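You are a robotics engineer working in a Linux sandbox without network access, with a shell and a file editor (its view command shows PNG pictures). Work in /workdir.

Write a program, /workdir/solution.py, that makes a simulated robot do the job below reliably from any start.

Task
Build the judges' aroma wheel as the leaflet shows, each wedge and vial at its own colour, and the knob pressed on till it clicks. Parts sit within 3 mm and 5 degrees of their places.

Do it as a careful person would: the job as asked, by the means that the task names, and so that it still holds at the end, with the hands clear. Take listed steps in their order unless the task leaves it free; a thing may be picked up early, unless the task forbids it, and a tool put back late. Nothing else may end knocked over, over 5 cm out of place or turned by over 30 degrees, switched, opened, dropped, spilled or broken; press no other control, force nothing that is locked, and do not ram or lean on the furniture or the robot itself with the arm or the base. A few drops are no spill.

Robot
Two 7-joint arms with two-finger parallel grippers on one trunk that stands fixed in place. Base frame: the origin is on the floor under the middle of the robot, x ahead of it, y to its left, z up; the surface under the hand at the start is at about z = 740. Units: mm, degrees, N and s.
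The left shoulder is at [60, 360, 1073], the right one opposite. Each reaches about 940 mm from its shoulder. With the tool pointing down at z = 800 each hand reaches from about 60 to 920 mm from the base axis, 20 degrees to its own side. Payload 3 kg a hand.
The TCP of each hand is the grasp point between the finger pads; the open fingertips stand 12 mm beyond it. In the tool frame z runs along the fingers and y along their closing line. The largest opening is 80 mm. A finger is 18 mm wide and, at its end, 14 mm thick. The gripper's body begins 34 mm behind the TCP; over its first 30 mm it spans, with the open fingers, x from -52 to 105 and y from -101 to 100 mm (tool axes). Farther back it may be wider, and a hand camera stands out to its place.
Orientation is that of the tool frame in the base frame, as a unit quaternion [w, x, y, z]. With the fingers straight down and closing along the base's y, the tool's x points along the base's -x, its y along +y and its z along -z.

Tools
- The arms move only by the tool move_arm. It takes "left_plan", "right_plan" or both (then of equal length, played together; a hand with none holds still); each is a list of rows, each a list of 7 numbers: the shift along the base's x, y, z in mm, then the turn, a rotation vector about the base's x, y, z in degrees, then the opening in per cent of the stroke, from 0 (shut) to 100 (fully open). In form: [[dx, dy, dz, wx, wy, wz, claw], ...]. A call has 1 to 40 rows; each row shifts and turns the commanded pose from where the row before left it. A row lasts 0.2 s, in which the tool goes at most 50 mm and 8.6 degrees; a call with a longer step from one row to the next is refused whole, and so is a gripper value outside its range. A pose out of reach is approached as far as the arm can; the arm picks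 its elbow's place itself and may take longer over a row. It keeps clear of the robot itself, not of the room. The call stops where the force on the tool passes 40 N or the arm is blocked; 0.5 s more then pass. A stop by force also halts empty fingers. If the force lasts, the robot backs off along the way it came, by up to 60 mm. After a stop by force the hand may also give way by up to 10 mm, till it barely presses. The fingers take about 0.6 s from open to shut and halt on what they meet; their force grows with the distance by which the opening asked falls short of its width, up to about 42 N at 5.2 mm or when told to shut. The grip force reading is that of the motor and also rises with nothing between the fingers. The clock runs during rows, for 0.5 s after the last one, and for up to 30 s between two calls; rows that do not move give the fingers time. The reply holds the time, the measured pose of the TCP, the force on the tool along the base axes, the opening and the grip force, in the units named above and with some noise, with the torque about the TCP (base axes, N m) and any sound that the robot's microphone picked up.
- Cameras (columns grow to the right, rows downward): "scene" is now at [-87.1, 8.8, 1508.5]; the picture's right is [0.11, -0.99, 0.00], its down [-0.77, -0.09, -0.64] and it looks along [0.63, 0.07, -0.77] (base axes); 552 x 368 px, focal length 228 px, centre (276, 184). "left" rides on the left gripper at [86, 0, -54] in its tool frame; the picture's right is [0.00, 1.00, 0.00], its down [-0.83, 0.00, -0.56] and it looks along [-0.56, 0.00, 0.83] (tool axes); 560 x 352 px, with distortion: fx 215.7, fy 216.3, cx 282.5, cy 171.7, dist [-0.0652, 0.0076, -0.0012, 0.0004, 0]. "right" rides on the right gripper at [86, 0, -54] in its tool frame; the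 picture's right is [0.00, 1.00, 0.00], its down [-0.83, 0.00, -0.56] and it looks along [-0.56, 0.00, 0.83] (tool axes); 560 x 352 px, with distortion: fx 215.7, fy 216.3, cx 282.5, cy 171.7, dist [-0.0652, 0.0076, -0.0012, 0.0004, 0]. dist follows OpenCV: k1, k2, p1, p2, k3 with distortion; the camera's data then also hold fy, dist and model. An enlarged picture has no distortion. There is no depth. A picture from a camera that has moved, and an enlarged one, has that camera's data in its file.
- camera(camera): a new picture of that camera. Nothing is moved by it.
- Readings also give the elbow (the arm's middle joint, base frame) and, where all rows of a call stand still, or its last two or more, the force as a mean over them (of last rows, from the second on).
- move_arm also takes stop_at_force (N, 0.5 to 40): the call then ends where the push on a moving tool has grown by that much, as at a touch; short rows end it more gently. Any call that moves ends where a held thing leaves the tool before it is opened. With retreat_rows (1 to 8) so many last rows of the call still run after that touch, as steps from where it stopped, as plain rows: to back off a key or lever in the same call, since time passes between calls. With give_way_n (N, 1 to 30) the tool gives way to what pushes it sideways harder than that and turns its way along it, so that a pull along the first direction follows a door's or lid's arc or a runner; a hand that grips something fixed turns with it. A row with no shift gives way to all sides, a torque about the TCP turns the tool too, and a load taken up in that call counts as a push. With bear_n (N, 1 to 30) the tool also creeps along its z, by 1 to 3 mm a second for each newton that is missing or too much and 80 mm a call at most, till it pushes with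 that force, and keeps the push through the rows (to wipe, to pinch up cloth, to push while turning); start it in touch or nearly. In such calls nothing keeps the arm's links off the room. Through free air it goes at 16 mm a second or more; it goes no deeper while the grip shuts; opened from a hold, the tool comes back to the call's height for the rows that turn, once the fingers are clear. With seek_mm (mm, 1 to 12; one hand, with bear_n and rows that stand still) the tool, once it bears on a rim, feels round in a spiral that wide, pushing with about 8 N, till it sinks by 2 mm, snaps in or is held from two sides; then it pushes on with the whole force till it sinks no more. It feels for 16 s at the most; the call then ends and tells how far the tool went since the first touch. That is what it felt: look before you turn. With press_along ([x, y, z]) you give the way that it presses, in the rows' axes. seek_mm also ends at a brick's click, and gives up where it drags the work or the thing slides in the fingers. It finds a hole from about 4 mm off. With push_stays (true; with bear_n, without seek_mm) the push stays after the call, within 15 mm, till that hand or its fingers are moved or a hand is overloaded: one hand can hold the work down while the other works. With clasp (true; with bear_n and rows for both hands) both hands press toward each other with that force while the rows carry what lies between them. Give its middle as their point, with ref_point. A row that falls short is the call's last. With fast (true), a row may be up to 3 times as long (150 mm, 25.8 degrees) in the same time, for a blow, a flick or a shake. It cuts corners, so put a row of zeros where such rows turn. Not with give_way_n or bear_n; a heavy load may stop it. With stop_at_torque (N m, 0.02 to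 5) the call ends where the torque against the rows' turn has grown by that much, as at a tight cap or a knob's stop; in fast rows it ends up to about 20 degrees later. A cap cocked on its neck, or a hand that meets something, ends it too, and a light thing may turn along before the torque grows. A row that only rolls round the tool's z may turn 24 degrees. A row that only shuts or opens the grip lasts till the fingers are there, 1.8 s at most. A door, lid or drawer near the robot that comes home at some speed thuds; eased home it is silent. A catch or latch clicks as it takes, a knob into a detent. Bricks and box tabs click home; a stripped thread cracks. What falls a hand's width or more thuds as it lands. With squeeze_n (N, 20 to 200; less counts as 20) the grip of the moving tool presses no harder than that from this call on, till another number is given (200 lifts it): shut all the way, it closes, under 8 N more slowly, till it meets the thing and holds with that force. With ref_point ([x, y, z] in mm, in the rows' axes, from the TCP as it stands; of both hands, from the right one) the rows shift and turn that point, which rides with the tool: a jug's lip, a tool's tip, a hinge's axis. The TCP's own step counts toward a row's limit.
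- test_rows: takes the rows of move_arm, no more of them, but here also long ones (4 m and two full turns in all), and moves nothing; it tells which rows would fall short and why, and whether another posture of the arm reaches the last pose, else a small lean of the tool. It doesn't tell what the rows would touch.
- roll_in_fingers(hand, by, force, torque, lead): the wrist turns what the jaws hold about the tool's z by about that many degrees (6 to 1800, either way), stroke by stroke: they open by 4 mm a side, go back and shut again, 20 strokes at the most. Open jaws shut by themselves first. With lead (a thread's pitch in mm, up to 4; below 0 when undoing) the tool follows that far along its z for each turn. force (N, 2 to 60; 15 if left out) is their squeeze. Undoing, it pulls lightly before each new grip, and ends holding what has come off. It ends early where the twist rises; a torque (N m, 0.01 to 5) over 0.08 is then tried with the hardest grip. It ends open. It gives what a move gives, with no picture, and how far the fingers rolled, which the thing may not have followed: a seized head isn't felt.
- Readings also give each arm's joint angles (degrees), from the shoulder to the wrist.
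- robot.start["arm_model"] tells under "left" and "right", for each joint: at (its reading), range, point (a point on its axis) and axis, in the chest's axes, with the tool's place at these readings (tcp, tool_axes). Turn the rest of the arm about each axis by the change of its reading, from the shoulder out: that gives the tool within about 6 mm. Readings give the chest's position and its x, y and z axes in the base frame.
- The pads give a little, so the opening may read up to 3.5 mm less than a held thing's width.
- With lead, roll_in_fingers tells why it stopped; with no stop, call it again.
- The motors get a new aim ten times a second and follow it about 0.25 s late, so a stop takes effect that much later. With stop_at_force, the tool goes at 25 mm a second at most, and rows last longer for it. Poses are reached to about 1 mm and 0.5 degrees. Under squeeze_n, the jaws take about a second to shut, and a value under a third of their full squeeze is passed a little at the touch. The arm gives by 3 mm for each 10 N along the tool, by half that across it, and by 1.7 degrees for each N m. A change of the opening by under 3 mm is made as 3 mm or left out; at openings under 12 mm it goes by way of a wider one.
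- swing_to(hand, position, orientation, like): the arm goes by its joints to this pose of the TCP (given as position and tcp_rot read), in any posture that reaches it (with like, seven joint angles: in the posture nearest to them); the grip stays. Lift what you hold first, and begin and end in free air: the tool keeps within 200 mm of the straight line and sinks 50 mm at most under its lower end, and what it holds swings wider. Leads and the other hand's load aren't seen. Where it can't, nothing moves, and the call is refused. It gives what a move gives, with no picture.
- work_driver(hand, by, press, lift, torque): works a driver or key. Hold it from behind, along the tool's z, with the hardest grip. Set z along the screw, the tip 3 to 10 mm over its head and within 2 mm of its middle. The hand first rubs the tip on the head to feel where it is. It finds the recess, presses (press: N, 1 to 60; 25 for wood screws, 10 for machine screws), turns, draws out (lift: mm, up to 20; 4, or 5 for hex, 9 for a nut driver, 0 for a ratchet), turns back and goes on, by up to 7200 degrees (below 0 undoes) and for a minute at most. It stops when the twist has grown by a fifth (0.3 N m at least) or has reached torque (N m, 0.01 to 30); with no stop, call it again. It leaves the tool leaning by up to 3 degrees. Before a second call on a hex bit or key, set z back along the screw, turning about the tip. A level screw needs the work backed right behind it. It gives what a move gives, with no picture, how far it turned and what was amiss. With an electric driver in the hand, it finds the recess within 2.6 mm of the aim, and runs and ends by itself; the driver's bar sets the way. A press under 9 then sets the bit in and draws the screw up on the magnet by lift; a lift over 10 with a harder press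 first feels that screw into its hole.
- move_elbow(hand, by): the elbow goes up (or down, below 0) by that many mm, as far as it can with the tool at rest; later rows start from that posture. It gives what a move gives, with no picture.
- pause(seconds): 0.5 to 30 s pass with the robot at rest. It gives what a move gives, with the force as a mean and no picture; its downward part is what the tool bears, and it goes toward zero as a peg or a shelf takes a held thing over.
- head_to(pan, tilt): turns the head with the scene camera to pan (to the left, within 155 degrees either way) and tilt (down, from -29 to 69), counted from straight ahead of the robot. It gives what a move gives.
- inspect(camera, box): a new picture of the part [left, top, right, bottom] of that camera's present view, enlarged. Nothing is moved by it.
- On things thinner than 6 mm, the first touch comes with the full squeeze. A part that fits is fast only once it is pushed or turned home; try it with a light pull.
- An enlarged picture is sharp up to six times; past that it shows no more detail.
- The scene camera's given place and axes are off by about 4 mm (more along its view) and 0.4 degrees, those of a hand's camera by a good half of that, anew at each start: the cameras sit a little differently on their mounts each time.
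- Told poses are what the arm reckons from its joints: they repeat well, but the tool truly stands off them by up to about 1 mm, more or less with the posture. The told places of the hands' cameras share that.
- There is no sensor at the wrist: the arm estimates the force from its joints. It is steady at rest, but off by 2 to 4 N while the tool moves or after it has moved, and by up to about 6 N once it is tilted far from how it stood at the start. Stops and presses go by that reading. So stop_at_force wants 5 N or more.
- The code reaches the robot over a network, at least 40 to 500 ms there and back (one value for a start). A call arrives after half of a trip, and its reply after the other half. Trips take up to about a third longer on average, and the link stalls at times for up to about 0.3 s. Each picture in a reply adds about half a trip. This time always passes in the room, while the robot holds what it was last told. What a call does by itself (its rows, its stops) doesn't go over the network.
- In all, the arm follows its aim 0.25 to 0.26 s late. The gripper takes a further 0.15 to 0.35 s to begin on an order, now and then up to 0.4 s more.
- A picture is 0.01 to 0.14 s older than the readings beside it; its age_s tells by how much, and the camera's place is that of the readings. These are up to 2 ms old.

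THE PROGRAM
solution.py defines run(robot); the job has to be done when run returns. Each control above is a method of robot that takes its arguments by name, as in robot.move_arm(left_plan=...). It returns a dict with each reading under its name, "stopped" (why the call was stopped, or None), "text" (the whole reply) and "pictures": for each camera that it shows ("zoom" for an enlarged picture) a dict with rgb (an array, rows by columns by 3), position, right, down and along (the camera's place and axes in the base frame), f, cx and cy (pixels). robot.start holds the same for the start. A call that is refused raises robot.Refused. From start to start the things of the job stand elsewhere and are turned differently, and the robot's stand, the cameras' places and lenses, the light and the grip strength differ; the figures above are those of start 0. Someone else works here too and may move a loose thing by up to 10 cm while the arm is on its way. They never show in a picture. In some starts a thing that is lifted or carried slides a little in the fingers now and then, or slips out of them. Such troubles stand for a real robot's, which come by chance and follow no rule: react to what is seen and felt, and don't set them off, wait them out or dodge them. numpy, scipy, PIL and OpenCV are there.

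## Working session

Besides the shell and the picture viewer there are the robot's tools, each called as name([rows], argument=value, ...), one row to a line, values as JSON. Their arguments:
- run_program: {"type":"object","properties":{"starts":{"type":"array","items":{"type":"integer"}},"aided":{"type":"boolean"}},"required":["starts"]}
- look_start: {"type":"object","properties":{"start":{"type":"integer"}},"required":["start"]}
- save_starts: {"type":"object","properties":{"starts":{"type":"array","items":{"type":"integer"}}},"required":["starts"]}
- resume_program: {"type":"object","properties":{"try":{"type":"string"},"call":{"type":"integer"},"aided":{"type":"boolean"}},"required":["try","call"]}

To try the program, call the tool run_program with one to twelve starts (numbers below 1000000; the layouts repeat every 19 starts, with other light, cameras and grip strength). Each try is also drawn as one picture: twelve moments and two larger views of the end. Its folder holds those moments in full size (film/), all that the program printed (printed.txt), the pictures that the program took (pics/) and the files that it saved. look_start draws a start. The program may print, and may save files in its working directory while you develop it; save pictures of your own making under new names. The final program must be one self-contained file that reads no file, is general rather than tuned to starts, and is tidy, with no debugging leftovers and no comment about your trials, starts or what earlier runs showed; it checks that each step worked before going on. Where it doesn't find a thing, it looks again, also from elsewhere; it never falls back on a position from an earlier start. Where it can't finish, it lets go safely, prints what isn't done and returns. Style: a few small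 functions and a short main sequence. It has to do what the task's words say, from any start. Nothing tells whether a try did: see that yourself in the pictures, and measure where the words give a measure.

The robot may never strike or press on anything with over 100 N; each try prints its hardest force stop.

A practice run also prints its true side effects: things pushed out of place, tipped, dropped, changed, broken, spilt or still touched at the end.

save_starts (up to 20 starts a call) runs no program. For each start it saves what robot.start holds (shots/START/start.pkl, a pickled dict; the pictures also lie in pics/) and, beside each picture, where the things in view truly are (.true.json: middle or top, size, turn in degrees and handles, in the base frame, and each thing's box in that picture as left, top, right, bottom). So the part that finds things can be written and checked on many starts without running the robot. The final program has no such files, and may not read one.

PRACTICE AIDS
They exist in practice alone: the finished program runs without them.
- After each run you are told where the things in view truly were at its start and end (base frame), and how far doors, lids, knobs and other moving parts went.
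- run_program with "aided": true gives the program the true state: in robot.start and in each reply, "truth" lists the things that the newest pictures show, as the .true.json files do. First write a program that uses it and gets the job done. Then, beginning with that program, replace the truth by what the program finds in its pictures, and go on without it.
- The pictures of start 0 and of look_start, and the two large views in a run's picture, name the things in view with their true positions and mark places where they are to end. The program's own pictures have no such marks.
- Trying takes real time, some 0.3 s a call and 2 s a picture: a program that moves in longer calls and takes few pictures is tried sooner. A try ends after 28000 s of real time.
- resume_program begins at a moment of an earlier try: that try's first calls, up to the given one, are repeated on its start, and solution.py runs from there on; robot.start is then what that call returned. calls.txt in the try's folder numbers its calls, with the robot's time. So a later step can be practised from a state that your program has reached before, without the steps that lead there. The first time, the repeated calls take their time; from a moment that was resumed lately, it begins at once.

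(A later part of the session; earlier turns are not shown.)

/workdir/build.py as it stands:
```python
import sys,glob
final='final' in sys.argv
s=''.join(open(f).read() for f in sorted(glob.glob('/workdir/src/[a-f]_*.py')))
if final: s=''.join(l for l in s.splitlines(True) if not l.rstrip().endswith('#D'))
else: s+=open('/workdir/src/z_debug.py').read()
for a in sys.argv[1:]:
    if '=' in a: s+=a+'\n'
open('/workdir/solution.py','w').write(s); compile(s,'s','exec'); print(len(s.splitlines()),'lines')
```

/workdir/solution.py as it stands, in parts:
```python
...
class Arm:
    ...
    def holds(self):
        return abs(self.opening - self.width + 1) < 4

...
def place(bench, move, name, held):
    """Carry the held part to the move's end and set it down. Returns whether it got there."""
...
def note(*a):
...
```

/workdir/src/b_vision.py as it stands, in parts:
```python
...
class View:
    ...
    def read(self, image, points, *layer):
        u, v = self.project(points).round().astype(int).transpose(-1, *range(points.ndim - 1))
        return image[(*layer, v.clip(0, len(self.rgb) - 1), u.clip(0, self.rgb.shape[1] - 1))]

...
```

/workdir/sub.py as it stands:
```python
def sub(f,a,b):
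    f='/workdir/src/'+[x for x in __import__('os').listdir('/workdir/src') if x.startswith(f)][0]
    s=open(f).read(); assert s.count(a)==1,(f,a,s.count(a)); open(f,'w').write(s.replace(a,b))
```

```bash
cd /workdir && grep -a "^\[1[2-6][0-9] " runs/030_start123/log.txt | grep -av "   near\|REACH$" | cut -c1-330 | awk 'NR>22' | head -34; grep -a "would fall short" runs/0{19,2?,30}_*/log.txt | sed 's/.*log.txt://; s/.*(row [0-9]*: //; s/;.*//' | sort | uniq -c
```

```text
[136 256s 327r] plan knob right cost 14.11 tip -90  to [356.  143.2 752.5] 0.03
[138 258s 328r]   move right 3 {} [391.5 306.4 842.1] F[0.6, 0.2, 0.1] o43.7 J[49, 53, 20, 76, -18, 54, -48] 
[139 258s 330r] update knob 0.40 at [414.3 261.7 753.3] up0.03 h120 ERR [ 0.2 -0.5 -0.9] tilt88
[140 258s 331r]   exam table knob 0.64 at [414.5 261.4 753.8] up0.03 h120 ERR [ 0.4 -0.7 -0.3] tilt88
[140 258s 331r]   exam table knob 0.60 at [414.4 261.5 753.6] up0.03 h120 ERR [ 0.3 -0.6 -0.6] tilt88
[140 258s 332r] plan knob right cost 13.93 tip -90  to [356.  143.2 752.5] 0.03
[142 261s 333r]   move right 2 {} [390.2 304.6 843.2] F[0.2, 1.5, -0.9] o43.7 J[48, 52, 20, 77, -18, 53, -48] 
[143 266s 335r]   move right 10 {'stop_at_force': 12} [388.9 304.3 757.2] F[-0.1, -0.3, 1.9] o43.7 J[50, 61, 18, 73, -20, 48, -48] 
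[144 268s 337r]   stay right 0 {} [389.  304.2 757.2] 28.50 F[-0.1, -0.2, 1.9] o28.5 J[50, 61, 18, 73, -20, 48, -48] 
[145 270s 339r]   move right 9 {} [331.  185.9 819.5] F[0.9, 0.1, 0.3] o28.5 J[43, 34, 20, 114, -18, 35, -45] 
[146 270s 340r] held 10 0.86 0.86 [-0.1  0.3  0.1 -0.  -0.6 -0.8] at [356.7 143.4 815.4] up0.04 h121 ERR [ 0.3  0.1 -0.4] tilt88
[147 273s 342r]   move right 4 {'stop_at_force': 10} [331.1 186.5 779.1] F[0.3, -0.4, 1.2] o28.5 J[45, 39, 18, 112, -20, 31, -42] 
[148 275s 344r]   move right 9 {'stop_at_force': 8} [330.8 186.  757.2] F[-0.1, 0.2, 1.3] o28.5 J[46, 42, 17, 111, -21, 30, -42] stopped in row 9 (right hand): FORCE tool got
[148 275s 344r] gap knob [-0.2 -0.2 -1.8]
[149 277s 345r]   stay right 44 {} [330.8 186.  757.1] 44.50 F[-0.2, 0.2, 1.6] o44.5 J[46, 42, 17, 111, -21, 30, -42] 
[150 279s 346r]   move right 5 {} [330.9 185.7 842.2] F[-0.2, 0.5, -0.9] o44.5 J[42, 31, 22, 114, -17, 37, -44] 
[150 279s 347r] plan knob right cost 10.05 tip -40  to [401.  289.2 740. ] 1.00
[151 279s 347r] 9 right hand would fall short: row 4, 5, 6 (row 4: the arm would meet the other arm; short by 32.0 mm and 0.0 degrees; another posture of the arm reaches the last pose) [42.4, 31.2, 21.5, 114.2, -17.2, 37.2, -44.5] [330.9 186.3 757.5 -50.3  28.9 111.5] [401.8 287.  790.1  38.2 -26.7 104.9]
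[151 279s 348r] plan knob right cost 13.49 tip -50  to [461.  289.2 740. ] 1.00
[153 282s 350r]   move right 7 {} [330.9 186.3 842.1] F[-0.5, -0.3, -1.9] o44.5 J[64, 44, 10, 89, -35, 80, -30] 
[154 282s 353r] update knob 0.39 at [356.3 142.7 753.7] up0.03 h121 ERR [-0.1 -0.6  0.6] tilt88
[155 282s 355r]   exam table knob 0.78 at [356.3 142.4 753.7] up0.03 h120 ERR [ 0.2 -0.7  0.6] tilt88
[155 282s 355r]   exam table knob 0.78 at [356.3 142.4 754. ] up0.03 h120 ERR [ 0.2 -0.7  0.8] tilt88
[155 282s 355r] plan knob right cost 9.92 tip -40  to [401.  289.2 740. ] 1.00
[156 282s 356r] 8 right hand would fall short: row 3, 4, 5 (row 3: the arm would meet the other arm; short by 32.0 mm and 0.0 degrees; another posture of the arm reaches the last pose) [63.8, 43.5, 10.1, 89.1, -34.9, 79.6, -30.5] [331.1 185.6 757.5 -50.2  28.8 111.9] [401.8 287.  790.1  38.2 -26.7 104.9]
[156 282s 357r] plan knob right cost 11.55 tip -40  to [401.  289.2 740. ] 1.00
[157 282s 358r] 8 right hand would fall short: row 3, 4, 5 (row 3: the arm would meet the other arm; short by 32.0 mm and 0.0 degrees; another posture of the arm reaches the last pose) [63.8, 43.5, 10.1, 89.1, -34.9, 79.6, -30.5] [331.1 185.6 757.5 -50.2  28.8 111.9] [401.8 287.  790.1  38.2 -26.7 104.9]
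[157 282s 359r] plan knob right cost 11.72 tip -40  to [401.  289.2 740. ] 1.00
[158 282s 360r] 8 right hand would fall short: row 3, 4, 5 (row 3: the arm would meet the other arm; short by 32.0 mm and 0.0 degrees; another posture of the arm reaches the last pose) [63.8, 43.5, 10.1, 89.1, -34.9, 79.6, -30.5] [331.1 185.6 757.5 -50.2  28.8 111.9] [401.8 287.  790.1  38.2 -26.7 104.9]
[158 282s 361r] plan knob right cost 11.49 tip -50  to [461.  289.2 740. ] 1.00
[160 287s 362r]   move right 2 {} [331.1 185.5 842. ] F[-0.1, 0.5, -1.3] o44.5 J[64, 43, 10, 90, -35, 79, -31] 
[161 292s 364r]   move right 10 {'stop_at_force': 12} [331.2 185.4 757.6] F[1.2, 0.2, -0.1] o44.5 J[64, 53, 9, 86, -37, 74, -28] 
[162 293s 366r]   stay right 0 {} [331.3 185.4 757.6] 28.50 F[1.1, 0.2, -0.3] o28.5 J[64, 53, 9, 86, -37, 74, -28] 
[163 298s 370r]   move right 19 {} [461.7 286.7 850.1] F[-1.4, 3.0, 1.7] o28.5 J[9, 68, 55, 97, -17, 8, -57] 
     23 the arm is stretched
     30 the arm would meet the other arm
```

```bash
cd /workdir && python build.py final && grep -n "#" solution.py | grep -v "# -----" | sed 's/^\([0-9]*\):.*#/\1 #/' ; grep -n "note(\|snap(\|truth\|open(\|pickle\|\.last\|holding(\|progress(\|preseat" solution.py; awk 'length>120' solution.py | wc -l; tail -32 solution.py
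```

```text
1054 lines
19 # anticlockwise round the base
20 # pocket floor, wedge plate, socket radius
193 # shapes that hide part of the picture
337 # the ways a thing can rest on the table, the turns to try for each, and how likely it is
345 # how far a fit may shift and turn a resting thing
347 # how far parts lie from the base, and how far from its fall one may lodge
348 # scores of a match
426 # tall things can't stand aslant
460 # parts of a hand's picture
474 # the opening asked for, and the width of the part to be held
492 # its angle to the reach
587 # height on the part, its width there, and tool poses; all but the first serve only to set it aside
593 # how deep a part goes into its seat
594 # how much wider than a part the fingers open; height of a look before a grasp
706 # in the leaflet's order
707 # None: the head
718 # parts whose place is in doubt; where parts last left the fingers
752 # a turn needs clear evidence
777 # the hands' cameras knew it better
831 # two looks agree, or it is a vial that shows poorly against its wedge
874 # how far a held part may be off, in the tool frame
875 # how far a wedge may be off in its pocket
978 # the fingertips stay off the table
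1017 # if it slipped here, it may have fallen into its seat
0
    """Move the cramped part to a free spot, or else a neighbour that is in the way; with none, look again."""
    if name in bench.world and plan(bench.arms, bench.world, name, None, graze=True) and shift(bench, name, aside=True):
        return
    for other in STEPS[::-1]:
        if name in bench.world and other in bench.world and other not in (name, *bench.seated):
            without = {k: T for k, T in bench.world.items() if k != other}
            near = apart(bench.world[name], bench.world[other])[0] < 200
            if near and plan(bench.arms, without, name, bench.seat(name)) and shift(bench, other, aside=True):
                return
    bench.survey()


def install(bench, name):
    if not any(shift(bench, name, luck=bench.luck if attempt > 2 else None) for attempt in range(12)):
        raise Stuck(f"the {name} would not go into its place")
    bench.seated.append(name)


def run(robot):
    bench = Bench(robot)
    try:
        bench.park(*bench.arms)
        for arm in bench.arms:
            arm.calibrate()
        bench.survey()
        for name in STEPS:
            install(bench, name)
    except (Stuck, robot.Refused) as reason:
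        print(f"Stopped: {reason}. Not done: {', '.join(name for name in STEPS if name not in bench.seated)}.")
    else:
        print("The aroma wheel is built.")
    bench.park(*bench.arms)
```

run_program(starts=[200,201,202,203,204,205,206,207,208,209])

```text
start 200: the program ran to its end; ended at 441 s after 226 calls; force stops 0; side effects: none; picture: runs/031_start200/film.png
truly, at the start (base frame, mm): purple wedge middle [768.0, 296.0, 754.0], turned 78.0 degrees; purple aroma vial middle [491.0, -466.0, 771.0], turned 152.0 degrees; red wedge middle [742.0, -327.0, 754.0], turned -126.0 degrees; red aroma vial middle [426.0, -273.0, 771.0], turned -57.0 degrees; yellow wedge middle [581.0, 133.0, 754.0], turned -134.0 degrees; yellow aroma vial middle [463.0, -545.0, 771.0], turned 148.0 degrees; green wedge middle [619.0, 353.0, 754.0], turned 162.0 degrees; green aroma vial middle [400.0, -350.0, 771.0], turned 138.0 degrees; brown wedge middle [780.0, 100.0, 754.0], turned 178.0 degrees; brown aroma vial middle [641.0, -322.0, 771.0], turned 53.0 degrees; brass hub middle [723.0, -474.0, 750.0], turned -56.0 degrees; centre knob middle [735.0, -568.0, 754.0], turned -167.0 degrees; vial rack middle [595.0, -390.0, 751.0], turned -90.0 degrees; aroma wheel base middle [660.0, -100.0, 769.0], turned -90.0 degrees
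truly, at the end (base frame, mm): purple wedge middle [604.0, -100.0, 768.0], turned -90.0 degrees; purple aroma vial middle [597.0, -100.0, 794.0], turned -97.0 degrees; red wedge middle [643.0, -153.0, 768.0], turned -18.0 degrees; red aroma vial middle [641.0, -160.0, 794.0], turned 5.0 degrees; yellow wedge middle [705.0, -133.0, 768.0], turned 54.0 degrees; yellow aroma vial middle [711.0, -137.0, 794.0], turned 58.0 degrees; green wedge middle [706.0, -67.0, 768.0], turned 125.0 degrees; green aroma vial middle [712.0, -63.0, 794.0], turned -166.0 degrees; brown wedge middle [642.0, -47.0, 768.0], turned -162.0 degrees; brown aroma vial middle [640.0, -40.0, 794.0], turned 118.0 degrees; brass hub middle [660.0, -101.0, 773.0], turned 22.0 degrees; centre knob middle [660.0, -100.0, 813.0], turned -124.0 degrees; vial rack middle [595.0, -390.0, 751.0], turned -90.0 degrees
The aroma wheel is built.

start 201: the program ran to its end; ended at 481 s after 238 calls; force stops 0; side effects: none; picture: runs/031_start201/film.png
truly, at the start (base frame, mm): purple wedge middle [818.0, 388.0, 754.0], turned -10.0 degrees; purple aroma vial middle [774.0, -349.0, 771.0], turned 36.0 degrees; red wedge middle [776.0, -249.0, 754.0], turned -92.0 degrees; red aroma vial middle [479.0, -215.0, 771.0], turned -116.0 degrees; yellow wedge middle [582.0, 193.0, 754.0], turned 1.0 degrees; yellow aroma vial middle [675.0, -543.0, 771.0], turned -44.0 degrees; green wedge middle [545.0, 350.0, 754.0], turned 32.0 degrees; green aroma vial middle [426.0, -241.0, 771.0], turned 135.0 degrees; brown wedge middle [727.0, 251.0, 754.0], turned -86.0 degrees; brown aroma vial middle [527.0, -218.0, 771.0], turned 41.0 degrees; brass hub middle [806.0, -518.0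, 750.0], turned 70.0 degrees; centre knob middle [800.0, -438.0, 754.0], turned -161.0 degrees; vial rack middle [595.0, -340.0, 751.0], turned -90.0 degrees; aroma wheel base middle [660.0, -50.0, 769.0], turned -90.0 degrees
truly, at the end (base frame, mm): purple wedge middle [604.0, -51.0, 768.0], turned -90.0 degrees; purple aroma vial middle [597.0, -51.0, 794.0], turned -175.0 degrees; red wedge middle [643.0, -104.0, 768.0], turned -18.0 degrees; red aroma vial middle [641.0, -110.0, 794.0], turned -159.0 degrees; yellow wedge middle [706.0, -83.0, 768.0], turned 54.0 degrees; yellow aroma vial middle [711.0, -88.0, 794.0], turned -98.0 degrees; green wedge middle [707.0, -17.0, 768.0], turned 126.0 degrees; green aroma vial middle [712.0, -13.0, 794.0], turned 107.0 degrees; brown wedge middle [643.0, 3.0, 768.0], turned -162.0 degrees; brown aroma vial middle [641.0, 9.0, 794.0], turned 119.0 degrees; brass hub middle [660.0, -51.0, 773.0], turned -151.0 degrees; centre knob middle [660.0, -50.0, 813.0], turned -149.0 degrees
The aroma wheel is built.

start 202: the program ran to its end; ended at 536 s after 263 calls; force stops 0; side effects: none; picture: runs/031_start202/film.png
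truly, at the start (base frame, mm): purple wedge middle [725.0, 311.0, 754.0], turned 85.0 degrees; purple aroma vial middle [595.0, -392.0, 776.0], turned -90.0 degrees; red wedge middle [727.0, -264.0, 754.0], turned 39.0 degrees; red aroma vial middle [454.0, -145.0, 771.0], turned -84.0 degrees; yellow wedge middle [596.0, 194.0, 754.0], turned -116.0 degrees; yellow aroma vial middle [663.0, -560.0, 771.0], turned 64.0 degrees; green wedge middle [579.0, 387.0, 754.0], turned -6.0 degrees; green aroma vial middle [595.0, -340.0, 776.0], turned -90.0 degrees; brown wedge middle [766.0, 160.0, 754.0], turned -65.0 degrees; brown aroma vial middle [517.0, -298.0, 771.0], turned 88.0 degrees; brass hub middle [406.0, -339.0, 750.0], turned 112.0 degrees; centre knob middle [687.0, -418.0, 754.0], turned -13.0 degrees; aroma wheel base middle [660.0, -50.0, 769.0], turned -90.0 degrees; vial rack middle [595.0, -340.0, 751.0], turned -90.0 degrees; leaflet middle [962.0, -42.0, 873.0], turned -88.0 degrees
truly, at the end (base frame, mm): purple wedge middle [604.0, -50.0, 768.0], turned -90.0 degrees; purple aroma vial middle [598.0, -50.0, 794.0], turned 69.0 degrees; red wedge middle [642.0, -103.0, 768.0], turned -18.0 degrees; red aroma vial middle [641.0, -110.0, 794.0], turned -130.0 degrees; yellow wedge middle [706.0, -83.0, 768.0], turned 53.0 degrees; yellow aroma vial middle [713.0, -88.0, 794.0], turned -5.0 degrees; green wedge middle [705.0, -17.0, 768.0], turned 126.0 degrees; green aroma vial middle [711.0, -12.0, 794.0], turned -125.0 degrees; brown wedge middle [643.0, 3.0, 768.0], turned -162.0 degrees; brown aroma vial middle [640.0, 10.0, 794.0], turned 166.0 degrees; brass hub middle [660.0, -51.0, 773.0], turned 153.0 degrees; centre knob middle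 [660.0, -50.0, 813.0], turned 77.0 degrees
The aroma wheel is built.

start 203: the program ran to its end; ended at 471 s after 223 calls; force stops 0; side effects: none; picture: runs/031_start203/film.png
truly, at the start (base frame, mm): purple wedge middle [788.0, 430.0, 754.0], turned -51.0 degrees; purple aroma vial middle [467.0, -298.0, 771.0], turned -96.0 degrees; red wedge middle [808.0, -178.0, 754.0], turned 178.0 degrees; red aroma vial middle [656.0, -110.0, 771.0], turned -82.0 degrees; yellow wedge middle [605.0, 285.0, 754.0], turned -115.0 degrees; yellow aroma vial middle [736.0, -281.0, 771.0], turned 17.0 degrees; green wedge middle [507.0, 495.0, 754.0], turned 56.0 degrees; green aroma vial middle [661.0, -247.0, 771.0], turned -135.0 degrees; brown wedge middle [790.0, 283.0, 754.0], turned 172.0 degrees; brown aroma vial middle [656.0, -189.0, 771.0], turned 33.0 degrees; brass hub middle [789.0, -400.0, 750.0], turned 147.0 degrees; centre knob middle [617.0, -430.0, 754.0], turned 84.0 degrees; vial rack middle [595.0, -240.0, 751.0], turned -90.0 degrees; aroma wheel base middle [660.0, 50.0, 769.0], turned -90.0 degrees
truly, at the end (base frame, mm): purple wedge middle [604.0, 50.0, 768.0], turned -90.0 degrees; purple aroma vial middle [596.0, 50.0, 794.0], turned 23.0 degrees; red wedge middle [643.0, -4.0, 768.0], turned -18.0 degrees; red aroma vial middle [640.0, -10.0, 794.0], turned -41.0 degrees; yellow wedge middle [706.0, 17.0, 768.0], turned 54.0 degrees; yellow aroma vial middle [712.0, 13.0, 794.0], turned -51.0 degrees; green wedge middle [707.0, 83.0, 768.0], turned 125.0 degrees; green aroma vial middle [713.0, 87.0, 794.0], turned -121.0 degrees; brown wedge middle [643.0, 103.0, 768.0], turned -162.0 degrees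; brown aroma vial middle [641.0, 110.0, 794.0], turned 39.0 degrees; brass hub middle [660.0, 50.0, 773.0], turned -104.0 degrees; centre knob middle [660.0, 50.0, 813.0], turned -102.0 degrees
The aroma wheel is built.

start 204: the program ran to its end; ended at 583 s after 257 calls; force stops 0; side effects: none; picture: runs/031_start204/film.png
truly, at the start (base frame, mm): purple wedge middle [651.0, 344.0, 754.0], turned 120.0 degrees; purple aroma vial middle [396.0, -377.0, 771.0], turned 30.0 degrees; red wedge middle [726.0, -368.0, 754.0], turned -7.0 degrees; red aroma vial middle [503.0, -314.0, 771.0], turned -150.0 degrees; yellow wedge middle [506.0, 126.0, 754.0], turned 79.0 degrees; yellow aroma vial middle [679.0, -482.0, 771.0], turned -130.0 degrees; green wedge middle [494.0, 346.0, 754.0], turned 56.0 degrees; green aroma vial middle [635.0, -451.0, 771.0], turned 91.0 degrees; brown wedge middle [666.0, 126.0, 754.0], turned -171.0 degrees; brown aroma vial middle [618.0, -355.0, 771.0], turned -135.0 degrees; brass hub middle [396.0, -290.0, 750.0], turned -10.0 degrees; centre knob middle [674.0, -561.0, 754.0], turned 141.0 degrees; vial rack middle [545.0, -390.0, 751.0], turned -90.0 degrees; aroma wheel base middle [610.0, -100.0, 769.0], turned -90.0 degrees; leaflet middle [926.0, -222.0, 873.0], turned -85.0 degrees
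truly, at the end (base frame, mm): purple wedge middle [554.0, -100.0, 768.0], turned -90.0 degrees; purple aroma vial middle [547.0, -99.0, 794.0], turned 42.0 degrees; red wedge middle [592.0, -153.0, 768.0], turned -18.0 degrees; red aroma vial middle [591.0, -160.0, 794.0], turned -108.0 degrees; yellow wedge middle [656.0, -133.0, 768.0], turned 54.0 degrees; yellow aroma vial middle [662.0, -137.0, 794.0], turned 155.0 degrees; green wedge middle [656.0, -66.0, 768.0], turned 127.0 degrees; green aroma vial middle [662.0, -62.0, 794.0], turned 27.0 degrees; brown wedge middle [592.0, -47.0, 768.0], turned -162.0 degrees; brown aroma vial middle [590.0, -40.0, 794.0], turned -96.0 degrees; brass hub middle [610.0, -100.0, 773.0], turned -11.0 degrees; centre knob middle [610.0, -100.0, 813.0], turned -103.0 degrees; vial rack middle [545.0, -390.0, 751.0], turned -90.0 degrees
The aroma wheel is built.

start 205: the program ran to its end; ended at 454 s after 230 calls; force stops 0; side effects: none; picture: runs/031_start205/film.png
truly, at the start (base frame, mm): purple wedge middle [806.0, 363.0, 754.0], turned -103.0 degrees; purple aroma vial middle [345.0, -317.0, 771.0], turned 127.0 degrees; red wedge middle [702.0, -277.0, 754.0], turned 142.0 degrees; red aroma vial middle [461.0, -126.0, 771.0], turned -2.0 degrees; yellow wedge middle [549.0, 163.0, 754.0], turned -86.0 degrees; yellow aroma vial middle [458.0, -462.0, 771.0], turned -156.0 degrees; green wedge middle [586.0, 365.0, 754.0], turned 21.0 degrees; green aroma vial middle [467.0, -205.0, 771.0], turned -172.0 degrees; brown wedge middle [682.0, 148.0, 754.0], turned 111.0 degrees; brown aroma vial middle [569.0, -282.0, 776.0], turned -91.0 degrees; brass hub middle [792.0, -403.0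, 750.0], turned -164.0 degrees; centre knob middle [595.0, -552.0, 754.0], turned 74.0 degrees; aroma wheel base middle [610.0, -50.0, 769.0], turned -90.0 degrees; leaflet middle [921.0, -28.0, 873.0], turned -92.0 degrees; vial rack middle [568.0, -334.0, 751.0], turned -91.0 degrees
truly, at the end (base frame, mm): purple wedge middle [555.0, -50.0, 768.0], turned -90.0 degrees; purple aroma vial middle [548.0, -51.0, 794.0], turned 52.0 degrees; red wedge middle [592.0, -103.0, 768.0], turned -18.0 degrees; red aroma vial middle [590.0, -110.0, 794.0], turned -50.0 degrees; yellow wedge middle [656.0, -83.0, 768.0], turned 54.0 degrees; yellow aroma vial middle [662.0, -87.0, 794.0], turned 137.0 degrees; green wedge middle [656.0, -17.0, 768.0], turned 126.0 degrees; green aroma vial middle [662.0, -13.0, 794.0], turned 144.0 degrees; brown wedge middle [592.0, 4.0, 768.0], turned -162.0 degrees; brown aroma vial middle [591.0, 11.0, 794.0], turned -63.0 degrees; brass hub middle [609.0, -50.0, 773.0], turned -124.0 degrees; centre knob middle [610.0, -50.0, 813.0], turned -121.0 degrees
The aroma wheel is built.

start 206: the program ran to its end; ended at 571 s after 281 calls; force stops 0; side effects: none; picture: runs/031_start206/film.png
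truly, at the start (base frame, mm): purple wedge middle [667.0, 343.0, 754.0], turned -84.0 degrees; purple aroma vial middle [639.0, -339.0, 771.0], turned -4.0 degrees; red wedge middle [752.0, -367.0, 754.0], turned -31.0 degrees; red aroma vial middle [453.0, -216.0, 771.0], turned 57.0 degrees; yellow wedge middle [573.0, 80.0, 754.0], turned -4.0 degrees; yellow aroma vial middle [666.0, -507.0, 771.0], turned 86.0 degrees; green wedge middle [456.0, 223.0, 754.0], turned -171.0 degrees; green aroma vial middle [608.0, -429.0, 771.0], turned -105.0 degrees; brown wedge middle [744.0, 126.0, 754.0], turned -114.0 degrees; brown aroma vial middle [541.0, -337.0, 771.0], turned 47.0 degrees; brass hub middle [522.0, -608.0, 750.0], turned 53.0 degrees; centre knob middle [820.0, -519.0, 754.0], turned -175.0 degrees; vial rack middle [459.0, -364.0, 751.0], turned -90.0 degrees; aroma wheel base middle [660.0, -100.0, 769.0], turned -90.0 degrees
truly, at the end (base frame, mm): purple wedge middle [604.0, -100.0, 768.0], turned -90.0 degrees; purple aroma vial middle [597.0, -101.0, 794.0], turned 90.0 degrees; red wedge middle [642.0, -154.0, 768.0], turned -18.0 degrees; red aroma vial middle [640.0, -160.0, 794.0], turned 120.0 degrees; yellow wedge middle [706.0, -133.0, 768.0], turned 54.0 degrees; yellow aroma vial middle [712.0, -137.0, 794.0], turned 30.0 degrees; green wedge middle [706.0, -67.0, 768.0], turned 126.0 degrees; green aroma vial middle [712.0, -63.0, 794.0], turned -141.0 degrees; brown wedge middle [643.0, -47.0, 768.0], turned -162.0 degrees; brown aroma vial middle [640.0, -40.0, 794.0], turned 69.0 degrees; brass hub middle [660.0, -100.0, 773.0], turned 154.0 degrees; centre knob middle [660.0, -100.0, 813.0], turned -91.0 degrees; vial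 rack middle [459.0, -364.0, 751.0], turned -90.0 degrees
The aroma wheel is built.

start 207: the program ran to its end; ended at 506 s after 219 calls; force stops 0; side effects: none; picture: runs/031_start207/film.png
truly, at the start (base frame, mm): purple wedge middle [799.0, 243.0, 754.0], turned 143.0 degrees; purple aroma vial middle [441.0, -488.0, 771.0], turned 158.0 degrees; red wedge middle [743.0, -342.0, 754.0], turned -81.0 degrees; red aroma vial middle [535.0, -365.0, 771.0], turned -89.0 degrees; yellow wedge middle [593.0, 125.0, 754.0], turned -38.0 degrees; yellow aroma vial middle [720.0, -555.0, 771.0], turned 18.0 degrees; green wedge middle [646.0, 316.0, 754.0], turned 73.0 degrees; green aroma vial middle [514.0, -507.0, 771.0], turned -65.0 degrees; brown wedge middle [727.0, 81.0, 754.0], turned 86.0 degrees; brown aroma vial middle [640.0, -355.0, 771.0], turned 76.0 degrees; brass hub middle [725.0, -459.0, 750.0], turned 94.0 degrees; centre knob middle [782.0, -600.0, 754.0], turned 57.0 degrees; aroma wheel base middle [660.0, -150.0, 769.0], turned -90.0 degrees; vial rack middle [595.0, -440.0, 751.0], turned -90.0 degrees
truly, at the end (base frame, mm): purple wedge middle [604.0, -150.0, 768.0], turned -90.0 degrees; purple aroma vial middle [596.0, -149.0, 794.0], turned -93.0 degrees; red wedge middle [643.0, -204.0, 768.0], turned -18.0 degrees; red aroma vial middle [641.0, -211.0, 794.0], turned -27.0 degrees; yellow wedge middle [706.0, -183.0, 768.0], turned 54.0 degrees; yellow aroma vial middle [713.0, -187.0, 794.0], turned -55.0 degrees; green wedge middle [706.0, -117.0, 768.0], turned 126.0 degrees; green aroma vial middle [713.0, -113.0, 794.0], turned -69.0 degrees; brown wedge middle [643.0, -97.0, 768.0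], turned -162.0 degrees; brown aroma vial middle [641.0, -90.0, 794.0], turned 93.0 degrees; brass hub middle [660.0, -150.0, 773.0], turned 96.0 degrees; centre knob middle [660.0, -150.0, 813.0], turned -121.0 degrees; vial rack middle [595.0, -440.0, 751.0], turned -90.0 degrees
The aroma wheel is built.

start 208: the program ran to its end; ended at 389 s after 193 calls; force stops 0; side effects: none; picture: runs/031_start208/film.png
truly, at the start (base frame, mm): purple wedge middle [751.0, 391.0, 754.0], turned -85.0 degrees; purple aroma vial middle [510.0, -334.0, 771.0], turned -42.0 degrees; red wedge middle [763.0, -273.0, 754.0], turned 173.0 degrees; red aroma vial middle [503.0, -77.0, 771.0], turned -165.0 degrees; yellow wedge middle [510.0, 123.0, 754.0], turned 132.0 degrees; yellow aroma vial middle [483.0, -401.0, 771.0], turned 60.0 degrees; green wedge middle [550.0, 300.0, 754.0], turned -85.0 degrees; green aroma vial middle [645.0, -340.0, 776.0], turned -90.0 degrees; brown wedge middle [744.0, 169.0, 754.0], turned -106.0 degrees; brown aroma vial middle [536.0, -168.0, 771.0], turned 76.0 degrees; brass hub middle [829.0, -399.0, 750.0], turned 136.0 degrees; centre knob middle [766.0, -474.0, 770.0], turned -75.0 degrees; aroma wheel base middle [710.0, -50.0, 769.0], turned -90.0 degrees; vial rack middle [645.0, -340.0, 751.0], turned -90.0 degrees; leaflet middle [1047.0, -23.0, 873.0], turned -95.0 degrees
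truly, at the end (base frame, mm): purple wedge middle [654.0, -50.0, 768.0], turned -90.0 degrees; purple aroma vial middle [647.0, -51.0, 794.0], turned 56.0 degrees; red wedge middle [692.0, -104.0, 768.0], turned -18.0 degrees; red aroma vial middle [691.0, -111.0, 794.0], turned -111.0 degrees; yellow wedge middle [755.0, -83.0, 768.0], turned 54.0 degrees; yellow aroma vial middle [761.0, -87.0, 794.0], turned 3.0 degrees; green wedge middle [756.0, -17.0, 768.0], turned 126.0 degrees; green aroma vial middle [762.0, -12.0, 794.0], turned -133.0 degrees; brown wedge middle [692.0, 3.0, 768.0], turned -162.0 degrees; brown aroma vial middle [690.0, 11.0, 794.0], turned 84.0 degrees; brass hub middle [709.0, -51.0, 773.0], turned -144.0 degrees; centre knob middle [710.0, -50.0, 813.0], turned -45.0 degrees
The aroma wheel is built.

start 209: the program ran to its end; ended at 485 s after 251 calls; force stops 0; side effects: none; picture: runs/031_start209/film.png
truly, at the start (base frame, mm): purple wedge middle [698.0, 350.0, 754.0], turned 172.0 degrees; purple aroma vial middle [447.0, -266.0, 771.0], turned 141.0 degrees; red wedge middle [711.0, -215.0, 754.0], turned 169.0 degrees; red aroma vial middle [594.0, -168.0, 771.0], turned -119.0 degrees; yellow wedge middle [487.0, 197.0, 754.0], turned -73.0 degrees; yellow aroma vial middle [369.0, -379.0, 771.0], turned 128.0 degrees; green wedge middle [368.0, 404.0, 754.0], turned 27.0 degrees; green aroma vial middle [613.0, -317.0, 771.0], turned -135.0 degrees; brown wedge middle [647.0, 207.0, 754.0], turned -119.0 degrees; brown aroma vial middle [607.0, -248.0, 771.0], turned -43.0 degrees; brass hub middle [694.0, -340.0, 750.0], turned -102.0 degrees; centre knob middle [716.0, -549.0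, 754.0], turned 95.0 degrees; aroma wheel base middle [610.0, 0.0, 769.0], turned -90.0 degrees; vial rack middle [545.0, -290.0, 751.0], turned -90.0 degrees; leaflet middle [905.0, -75.0, 873.0], turned -94.0 degrees
truly, at the end (base frame, mm): purple wedge middle [554.0, 0.0, 768.0], turned -90.0 degrees; purple aroma vial middle [547.0, -1.0, 794.0], turned -138.0 degrees; red wedge middle [592.0, -54.0, 768.0], turned -19.0 degrees; red aroma vial middle [589.0, -60.0, 794.0], turned -5.0 degrees; yellow wedge middle [656.0, -33.0, 768.0], turned 54.0 degrees; yellow aroma vial middle [661.0, -37.0, 794.0], turned 173.0 degrees; green wedge middle [656.0, 33.0, 768.0], turned 126.0 degrees; green aroma vial middle [662.0, 37.0, 794.0], turned -108.0 degrees; brown wedge middle [593.0, 54.0, 768.0], turned -162.0 degrees; brown aroma vial middle [590.0, 60.0, 794.0], turned -21.0 degrees; brass hub middle [610.0, 1.0, 773.0], turned -51.0 degrees; centre knob middle [610.0, 0.0, 813.0], turned -76.0 degrees
The aroma wheel is built.
```

```bash
cd /workdir; ls runs/031_start206 runs/031_start206/film; ls runs/031_start206/pics | tail -4; head -c 900 runs/031_start206/calls.txt; echo; tail -3 runs/031_start206/calls.txt | cut -c1-300; grep -ac "left the tool" runs/031_*/calls.txt; grep -ac "snap" runs/031_*/calls.txt
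```

```text
runs/031_start206:
calls.txt
film
film.png
pics
printed.txt
solution.py

runs/031_start206/film:
00_0s.png
01_33s.png
02_57s.png
03_89s.png
04_107s.png
05_147s.png
06_179s.png
07_220s.png
08_280s.png
09_374s.png
10_465s.png
11_571s.png
316_zoom.json
316_zoom.png
321_zoom.json
321_zoom.png
1 3.0 s move_arm
2 4.5 s swing_to
3 7.5 s move_arm
4 8.8 s swing_to
5 9.0 s inspect
6 9.3 s inspect
7 10.8 s head_to
8 10.9 s camera
9 12.4 s inspect
10 12.7 s inspect
11 13.0 s inspect
12 27.1 s test_rows
13 30.1 s move_arm
14 30.2 s inspect
15 31.8 s test_rows
16 33.1 s move_arm
17 37.4 s move_arm
18 39.2 s move_arm
19 43.1 s move_arm
20 43.3 s inspect
21 46.5 s move_arm
22 48.5 s move_arm
23 49.8 s move_arm
24 51.5 s move_arm
25 51.6 s inspect
26 57.2 s move_arm
27 58.5 s swing_to
28 58.7 s test_rows
29 62.8 s move_arm
30 62.9 s inspect
31 64.7 s test_rows
32 65.9 s move_arm
33 70.2 s move_arm
34 71.7 s move_arm
35 74.8 s move_arm
36 75.0 s inspect
37 78.3 s move_arm
38 80.5 s move_arm
39 82.0 s move_arm
40 83.7 s move_arm
41 83.8 s inspect
42 85.7 s test_rows
43 87.8 s move_arm
44 88.0 s inspect
45 89.5 s test_rows
46 90.6 s move_arm
47 94.9 s move_arm
48 96.4 s move_arm
49 97.7 s mo
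279 564.4 s move_arm
280 564.5 s inspect
281 570.7 s move_arm
runs/031_start200/calls.txt:0
runs/031_start201/calls.txt:0
runs/031_start202/calls.txt:0
runs/031_start203/calls.txt:0
runs/031_start204/calls.txt:0
runs/031_start205/calls.txt:0
runs/031_start206/calls.txt:0
runs/031_start207/calls.txt:0
runs/031_start208/calls.txt:0
runs/031_start209/calls.txt:0
runs/031_start200/calls.txt:0
runs/031_start201/calls.txt:0
runs/031_start202/calls.txt:0
runs/031_start203/calls.txt:0
runs/031_start204/calls.txt:0
runs/031_start205/calls.txt:0
runs/031_start206/calls.txt:0
runs/031_start207/calls.txt:0
runs/031_start208/calls.txt:0
runs/031_start209/calls.txt:0
```

View /workdir/runs/031_start206/film.png

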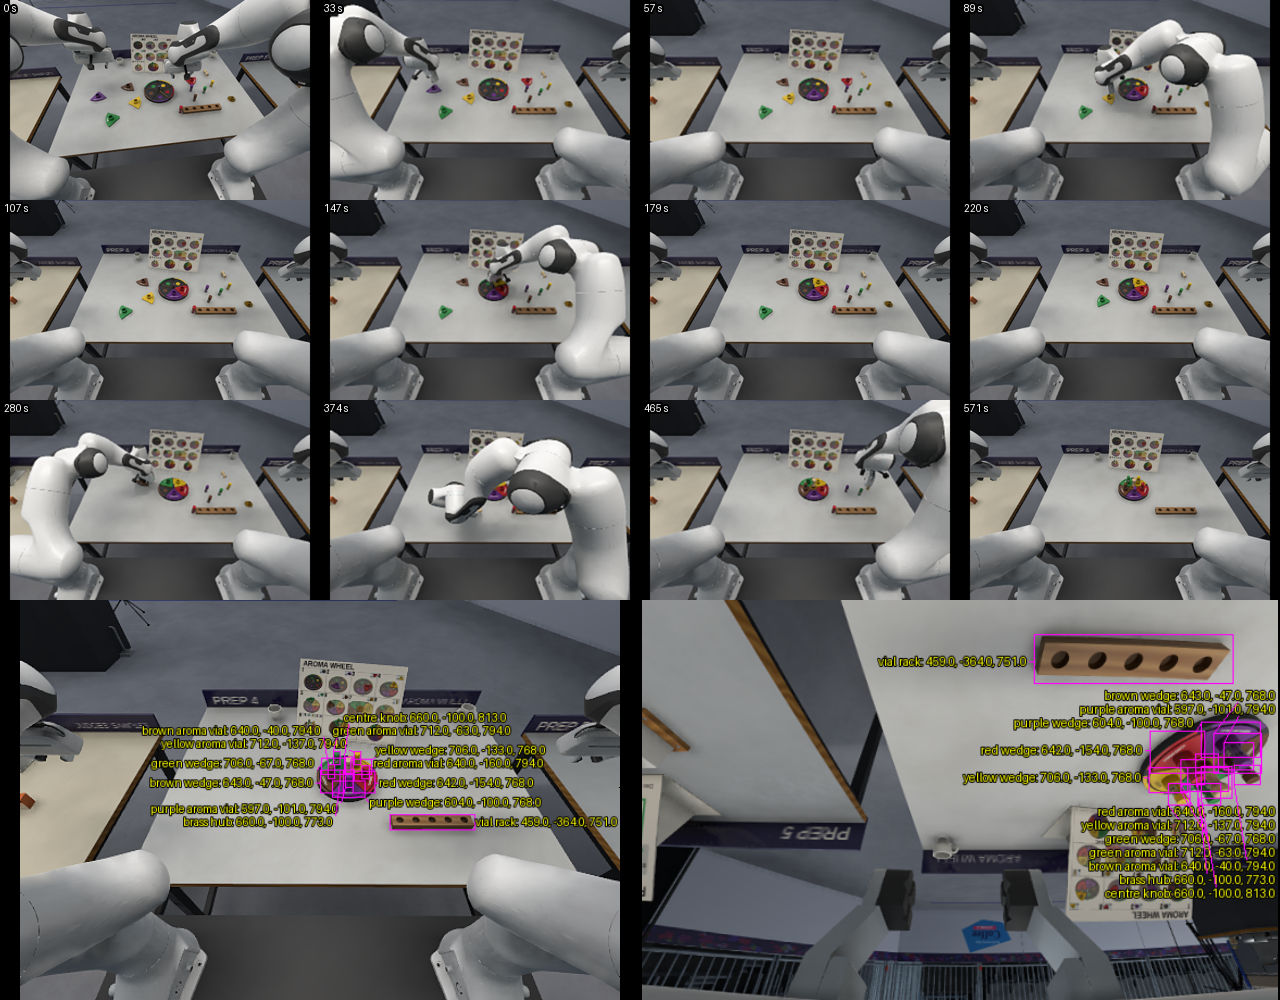

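```bash
cd /workdir && cat > last.py <<'E'
import sys,glob,cv2,numpy as np,os
ims=[]
for d in sorted(glob.glob(f'runs/{sys.argv[1]}_*')):
    f=sorted(glob.glob(d+'/pics/*_zoom.png'))[-1]; im=cv2.resize(cv2.imread(f),(448,282),interpolation=cv2.INTER_AREA)
    n=open(d+'/calls.txt').read().count('head_to'); cv2.putText(im,f'{d[-3:]} surveys {n}',(4,16),0,.55,(0,0,255),2); ims.append(im)
while len(ims)%4: ims.append(ims[0]*0)
cv2.imwrite('/tmp/m.png',np.vstack([np.hstack(ims[i:i+4]) for i in range(0,len(ims),4)]))
E
python last.py 031
```

```text
(no output)
```

View /tmp/m.png

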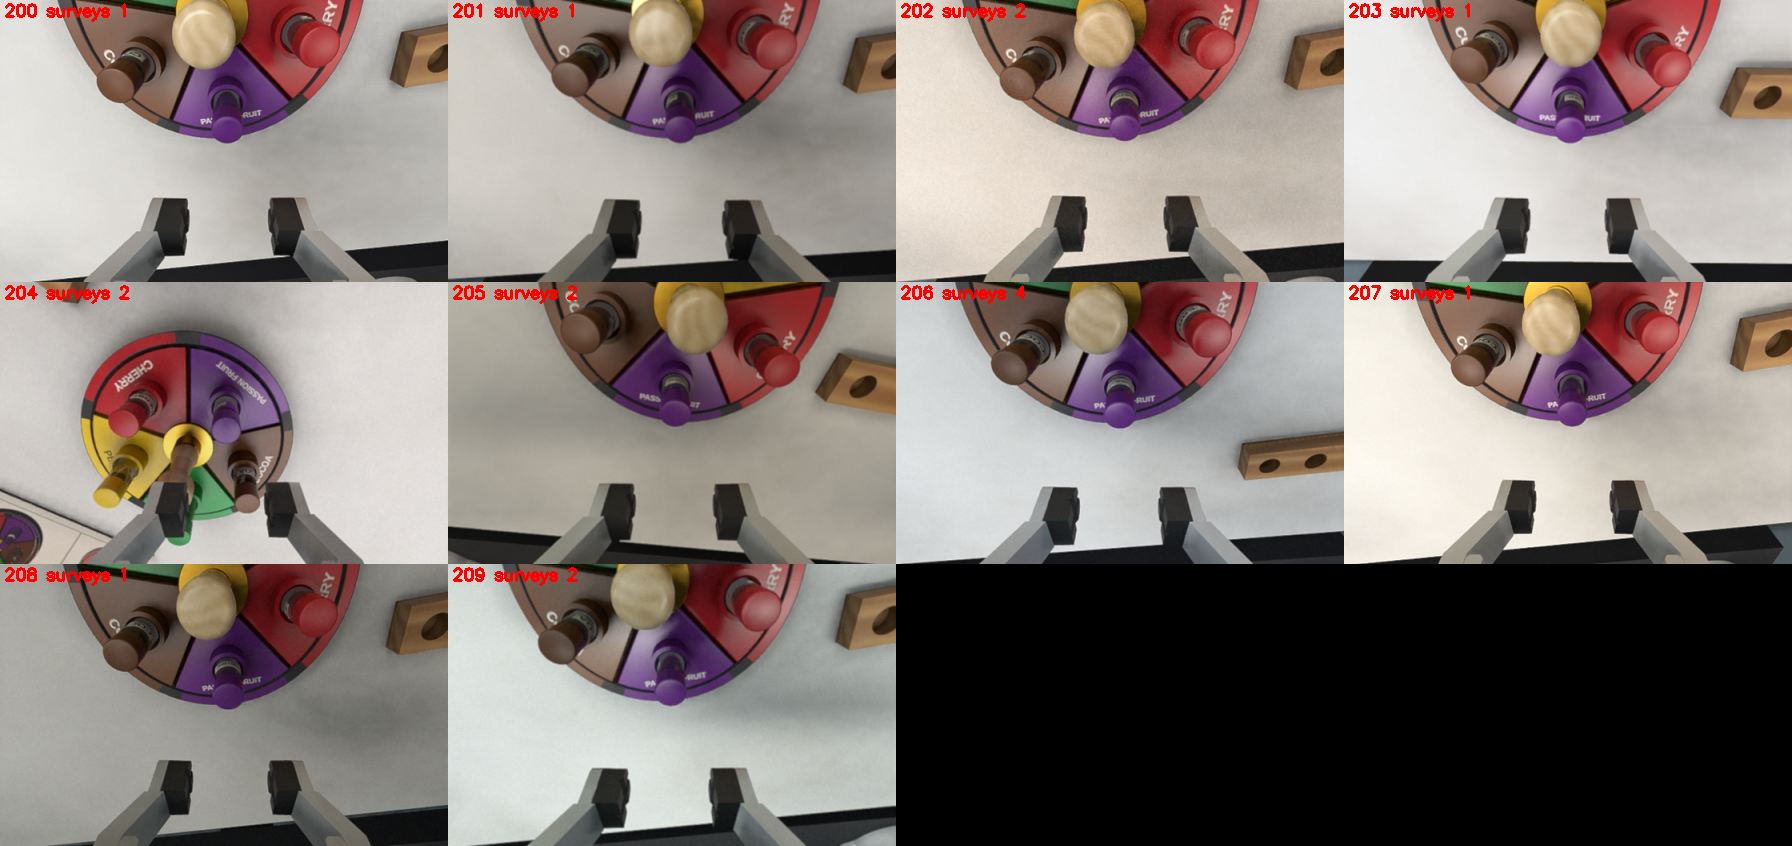

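```bash
cd /workdir && tail -42 runs/031_start204/calls.txt | awk '{printf "%s:%s:%s  ",$1,$2,$4}'; echo; ls runs/031_start204/pics | grep png | tail -14 | tr '\n' ' '; python - <<'E'
import glob,cv2,numpy as np
fs=sorted(glob.glob('runs/031_start204/pics/*_zoom.png'))[-12:]
ims=[]
for f in fs:
    im=cv2.resize(cv2.imread(f),(448,282),interpolation=cv2.INTER_AREA); cv2.putText(im,f[-12:-9],(4,16),0,.55,(0,0,255),2); ims.append(im)
cv2.imwrite('/tmp/m.png',np.vstack([np.hstack(ims[i:i+4]) for i in range(0,len(ims),4)]))
E
```

```text
216:492.9:inspect  217:494.7:test_rows  218:496.1:move_arm  219:500.7:move_arm  220:502.5:move_arm  221:506.3:move_arm  222:506.7:inspect  223:510.5:move_arm  224:513.7:move_arm  225:515.5:move_arm  226:517.5:move_arm  227:518.0:inspect  228:519.8:test_rows  229:522.2:move_arm  230:522.6:inspect  231:524.9:test_rows  232:526.5:move_arm  233:531.1:move_arm  234:532.9:move_arm  235:535.9:move_arm  236:536.4:inspect  237:540.2:move_arm  238:543.4:move_arm  239:544.9:move_arm  240:546.9:move_arm  241:547.3:inspect  242:548.9:test_rows  243:551.5:move_arm  244:552.0:inspect  245:553.5:test_rows  246:554.9:move_arm  247:559.4:move_arm  248:561.0:move_arm  249:564.4:move_arm  250:564.9:inspect  251:568.5:move_arm  252:571.8:move_arm  253:573.7:move_arm  254:575.6:move_arm  255:576.0:inspect  256:580.6:move_arm  257:582.4:swing_to  
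232_zoom.png 238_zoom.png 241_zoom.png 247_zoom.png 253_zoom.png 256_zoom.png 263_zoom.png 268_zoom.png 271_zoom.png 278_zoom.png 283_zoom.png 286_zoom.png 293_zoom.png 298_zoom.png 
```

View /tmp/m.png

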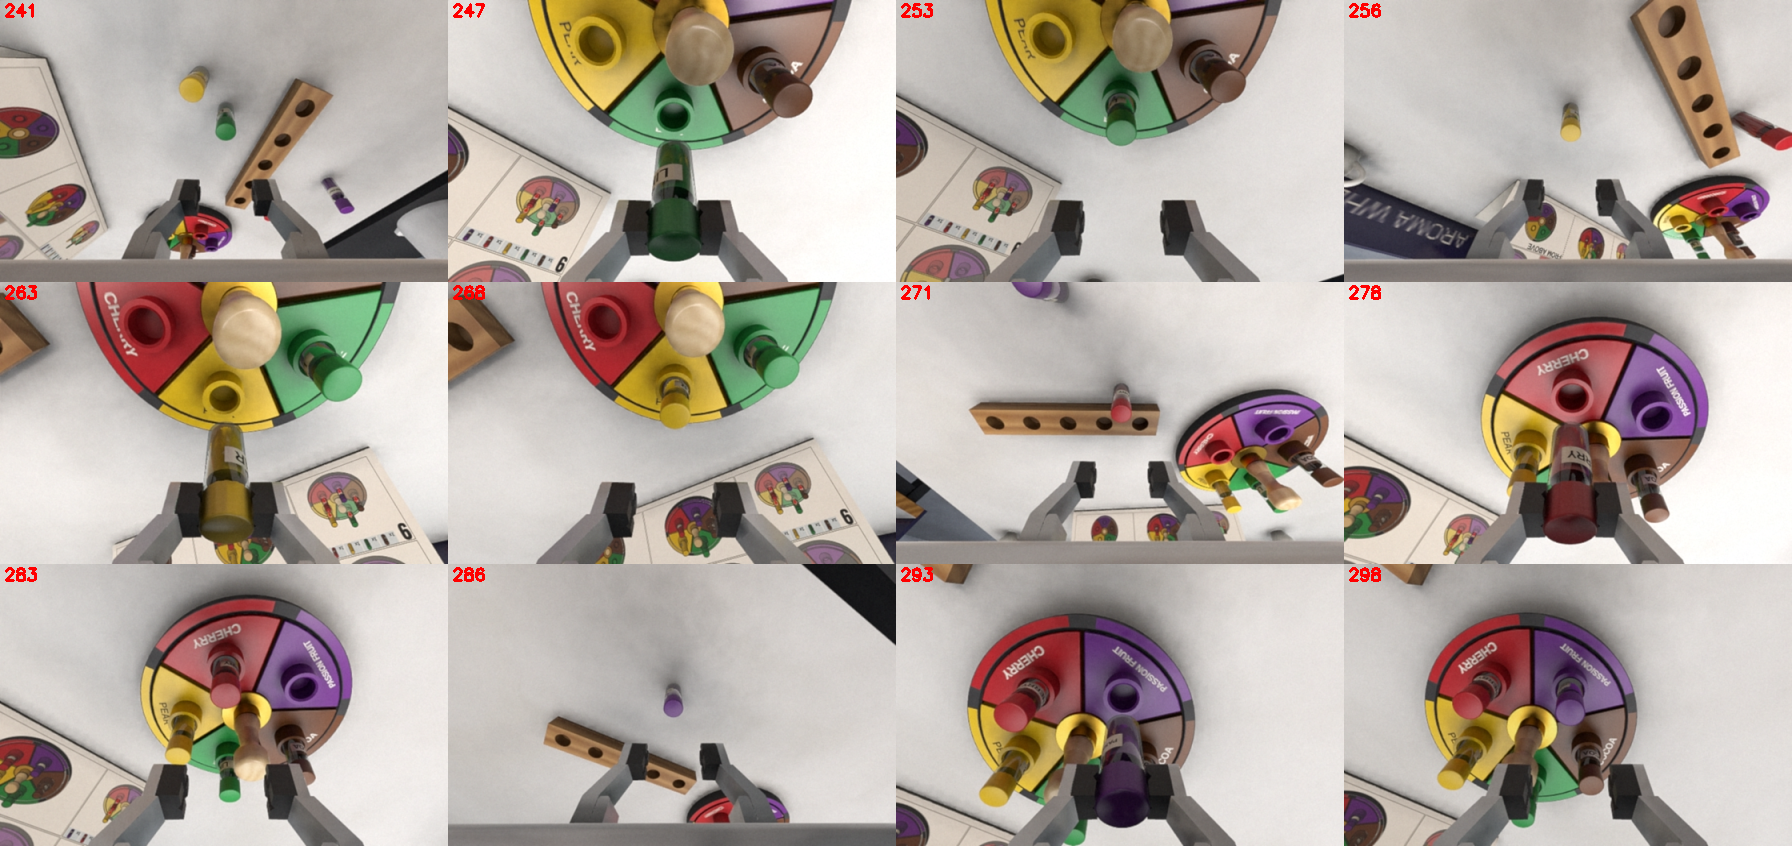

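```bash
cd /workdir && python - <<'E'
from sub import sub
sub('f','''    note("MISSED", name)  #D
''','''    note("MISSED", name)  #D
    print(f"The fingers missed the {name}; looking again.")
''')
sub('f','''        if held is not None and not down and arm.holds():
            place(''','''        if held is not None and not arm.holds():
            print(f"The {name} slipped out of the fingers; looking for it.")
        elif held is not None and not down:
            place(''')
E
python build.py final; sed -n '/^def pick/,/^def see_held/p;/^def shift/,/^def make_room/p' solution.py; cp solution.py /workdir/data/final_v2.py
```

```text
1057 lines
def pick(bench, move, name):
    """Take the part. Returns its pose in the tool frame, or None."""
    arm, doubtful = move.arm, name in bench.astray
    bench.astray.add(name)
    if bench.travel(arm, raised(move.pick, HOVER)):
        arm.move(move.pick, step=10, stop_at_force=12)
    if apart(arm.pose, move.pick)[0] < 5:
        arm.grip(0)
        if arm.holds():
            return np.linalg.inv(arm.pose) @ bench.world.pop(name)
    print(f"The fingers missed the {name}; looking again.")
    if doubtful:
        del bench.world[name]


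def see_held(view, arm, name, held):
def shift(bench, name, aside=False, luck=None):
    """Make one move with the part, toward its seat or else aside. Returns whether the part has arrived."""
    move = approach(bench, name, aside, luck)
    if move is None:
        if not aside:
            make_room(bench, name)
        return False
    arm, origin = move.arm, bench.world[name]
    held = pick(bench, move, name)
    down = False
    try:
        down = held is not None and place(bench, move, name, held)
    finally:
        if held is not None and not arm.holds():
            print(f"The {name} slipped out of the fingers; looking for it.")
        elif held is not None and not down:
            place(bench, move._replace(stop=origin, spin=UPRIGHT, final=False), name, held)
        arm.grip(move.width + SLACK)
        arm.move(raised(arm.pose, HOVER), step=25)
    x, y, _ = arm.pose[:3, 3]
    bench.lookouts = iter([None, (x, y), (x - 60, y), *LOOKOUTS])
    if held is not None:
        bench.falls[name] = arm.pose
        if span(arm.pose, bench.seat(name)) < 40:
            bench.world.setdefault(name, bench.seat(name))    # if it slipped here, it may have fallen into its seat
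    arrived = down and (aside or move.final and bench.sits(arm.look(NEAR), name))
    return arrived


def make_room(bench, name):
```

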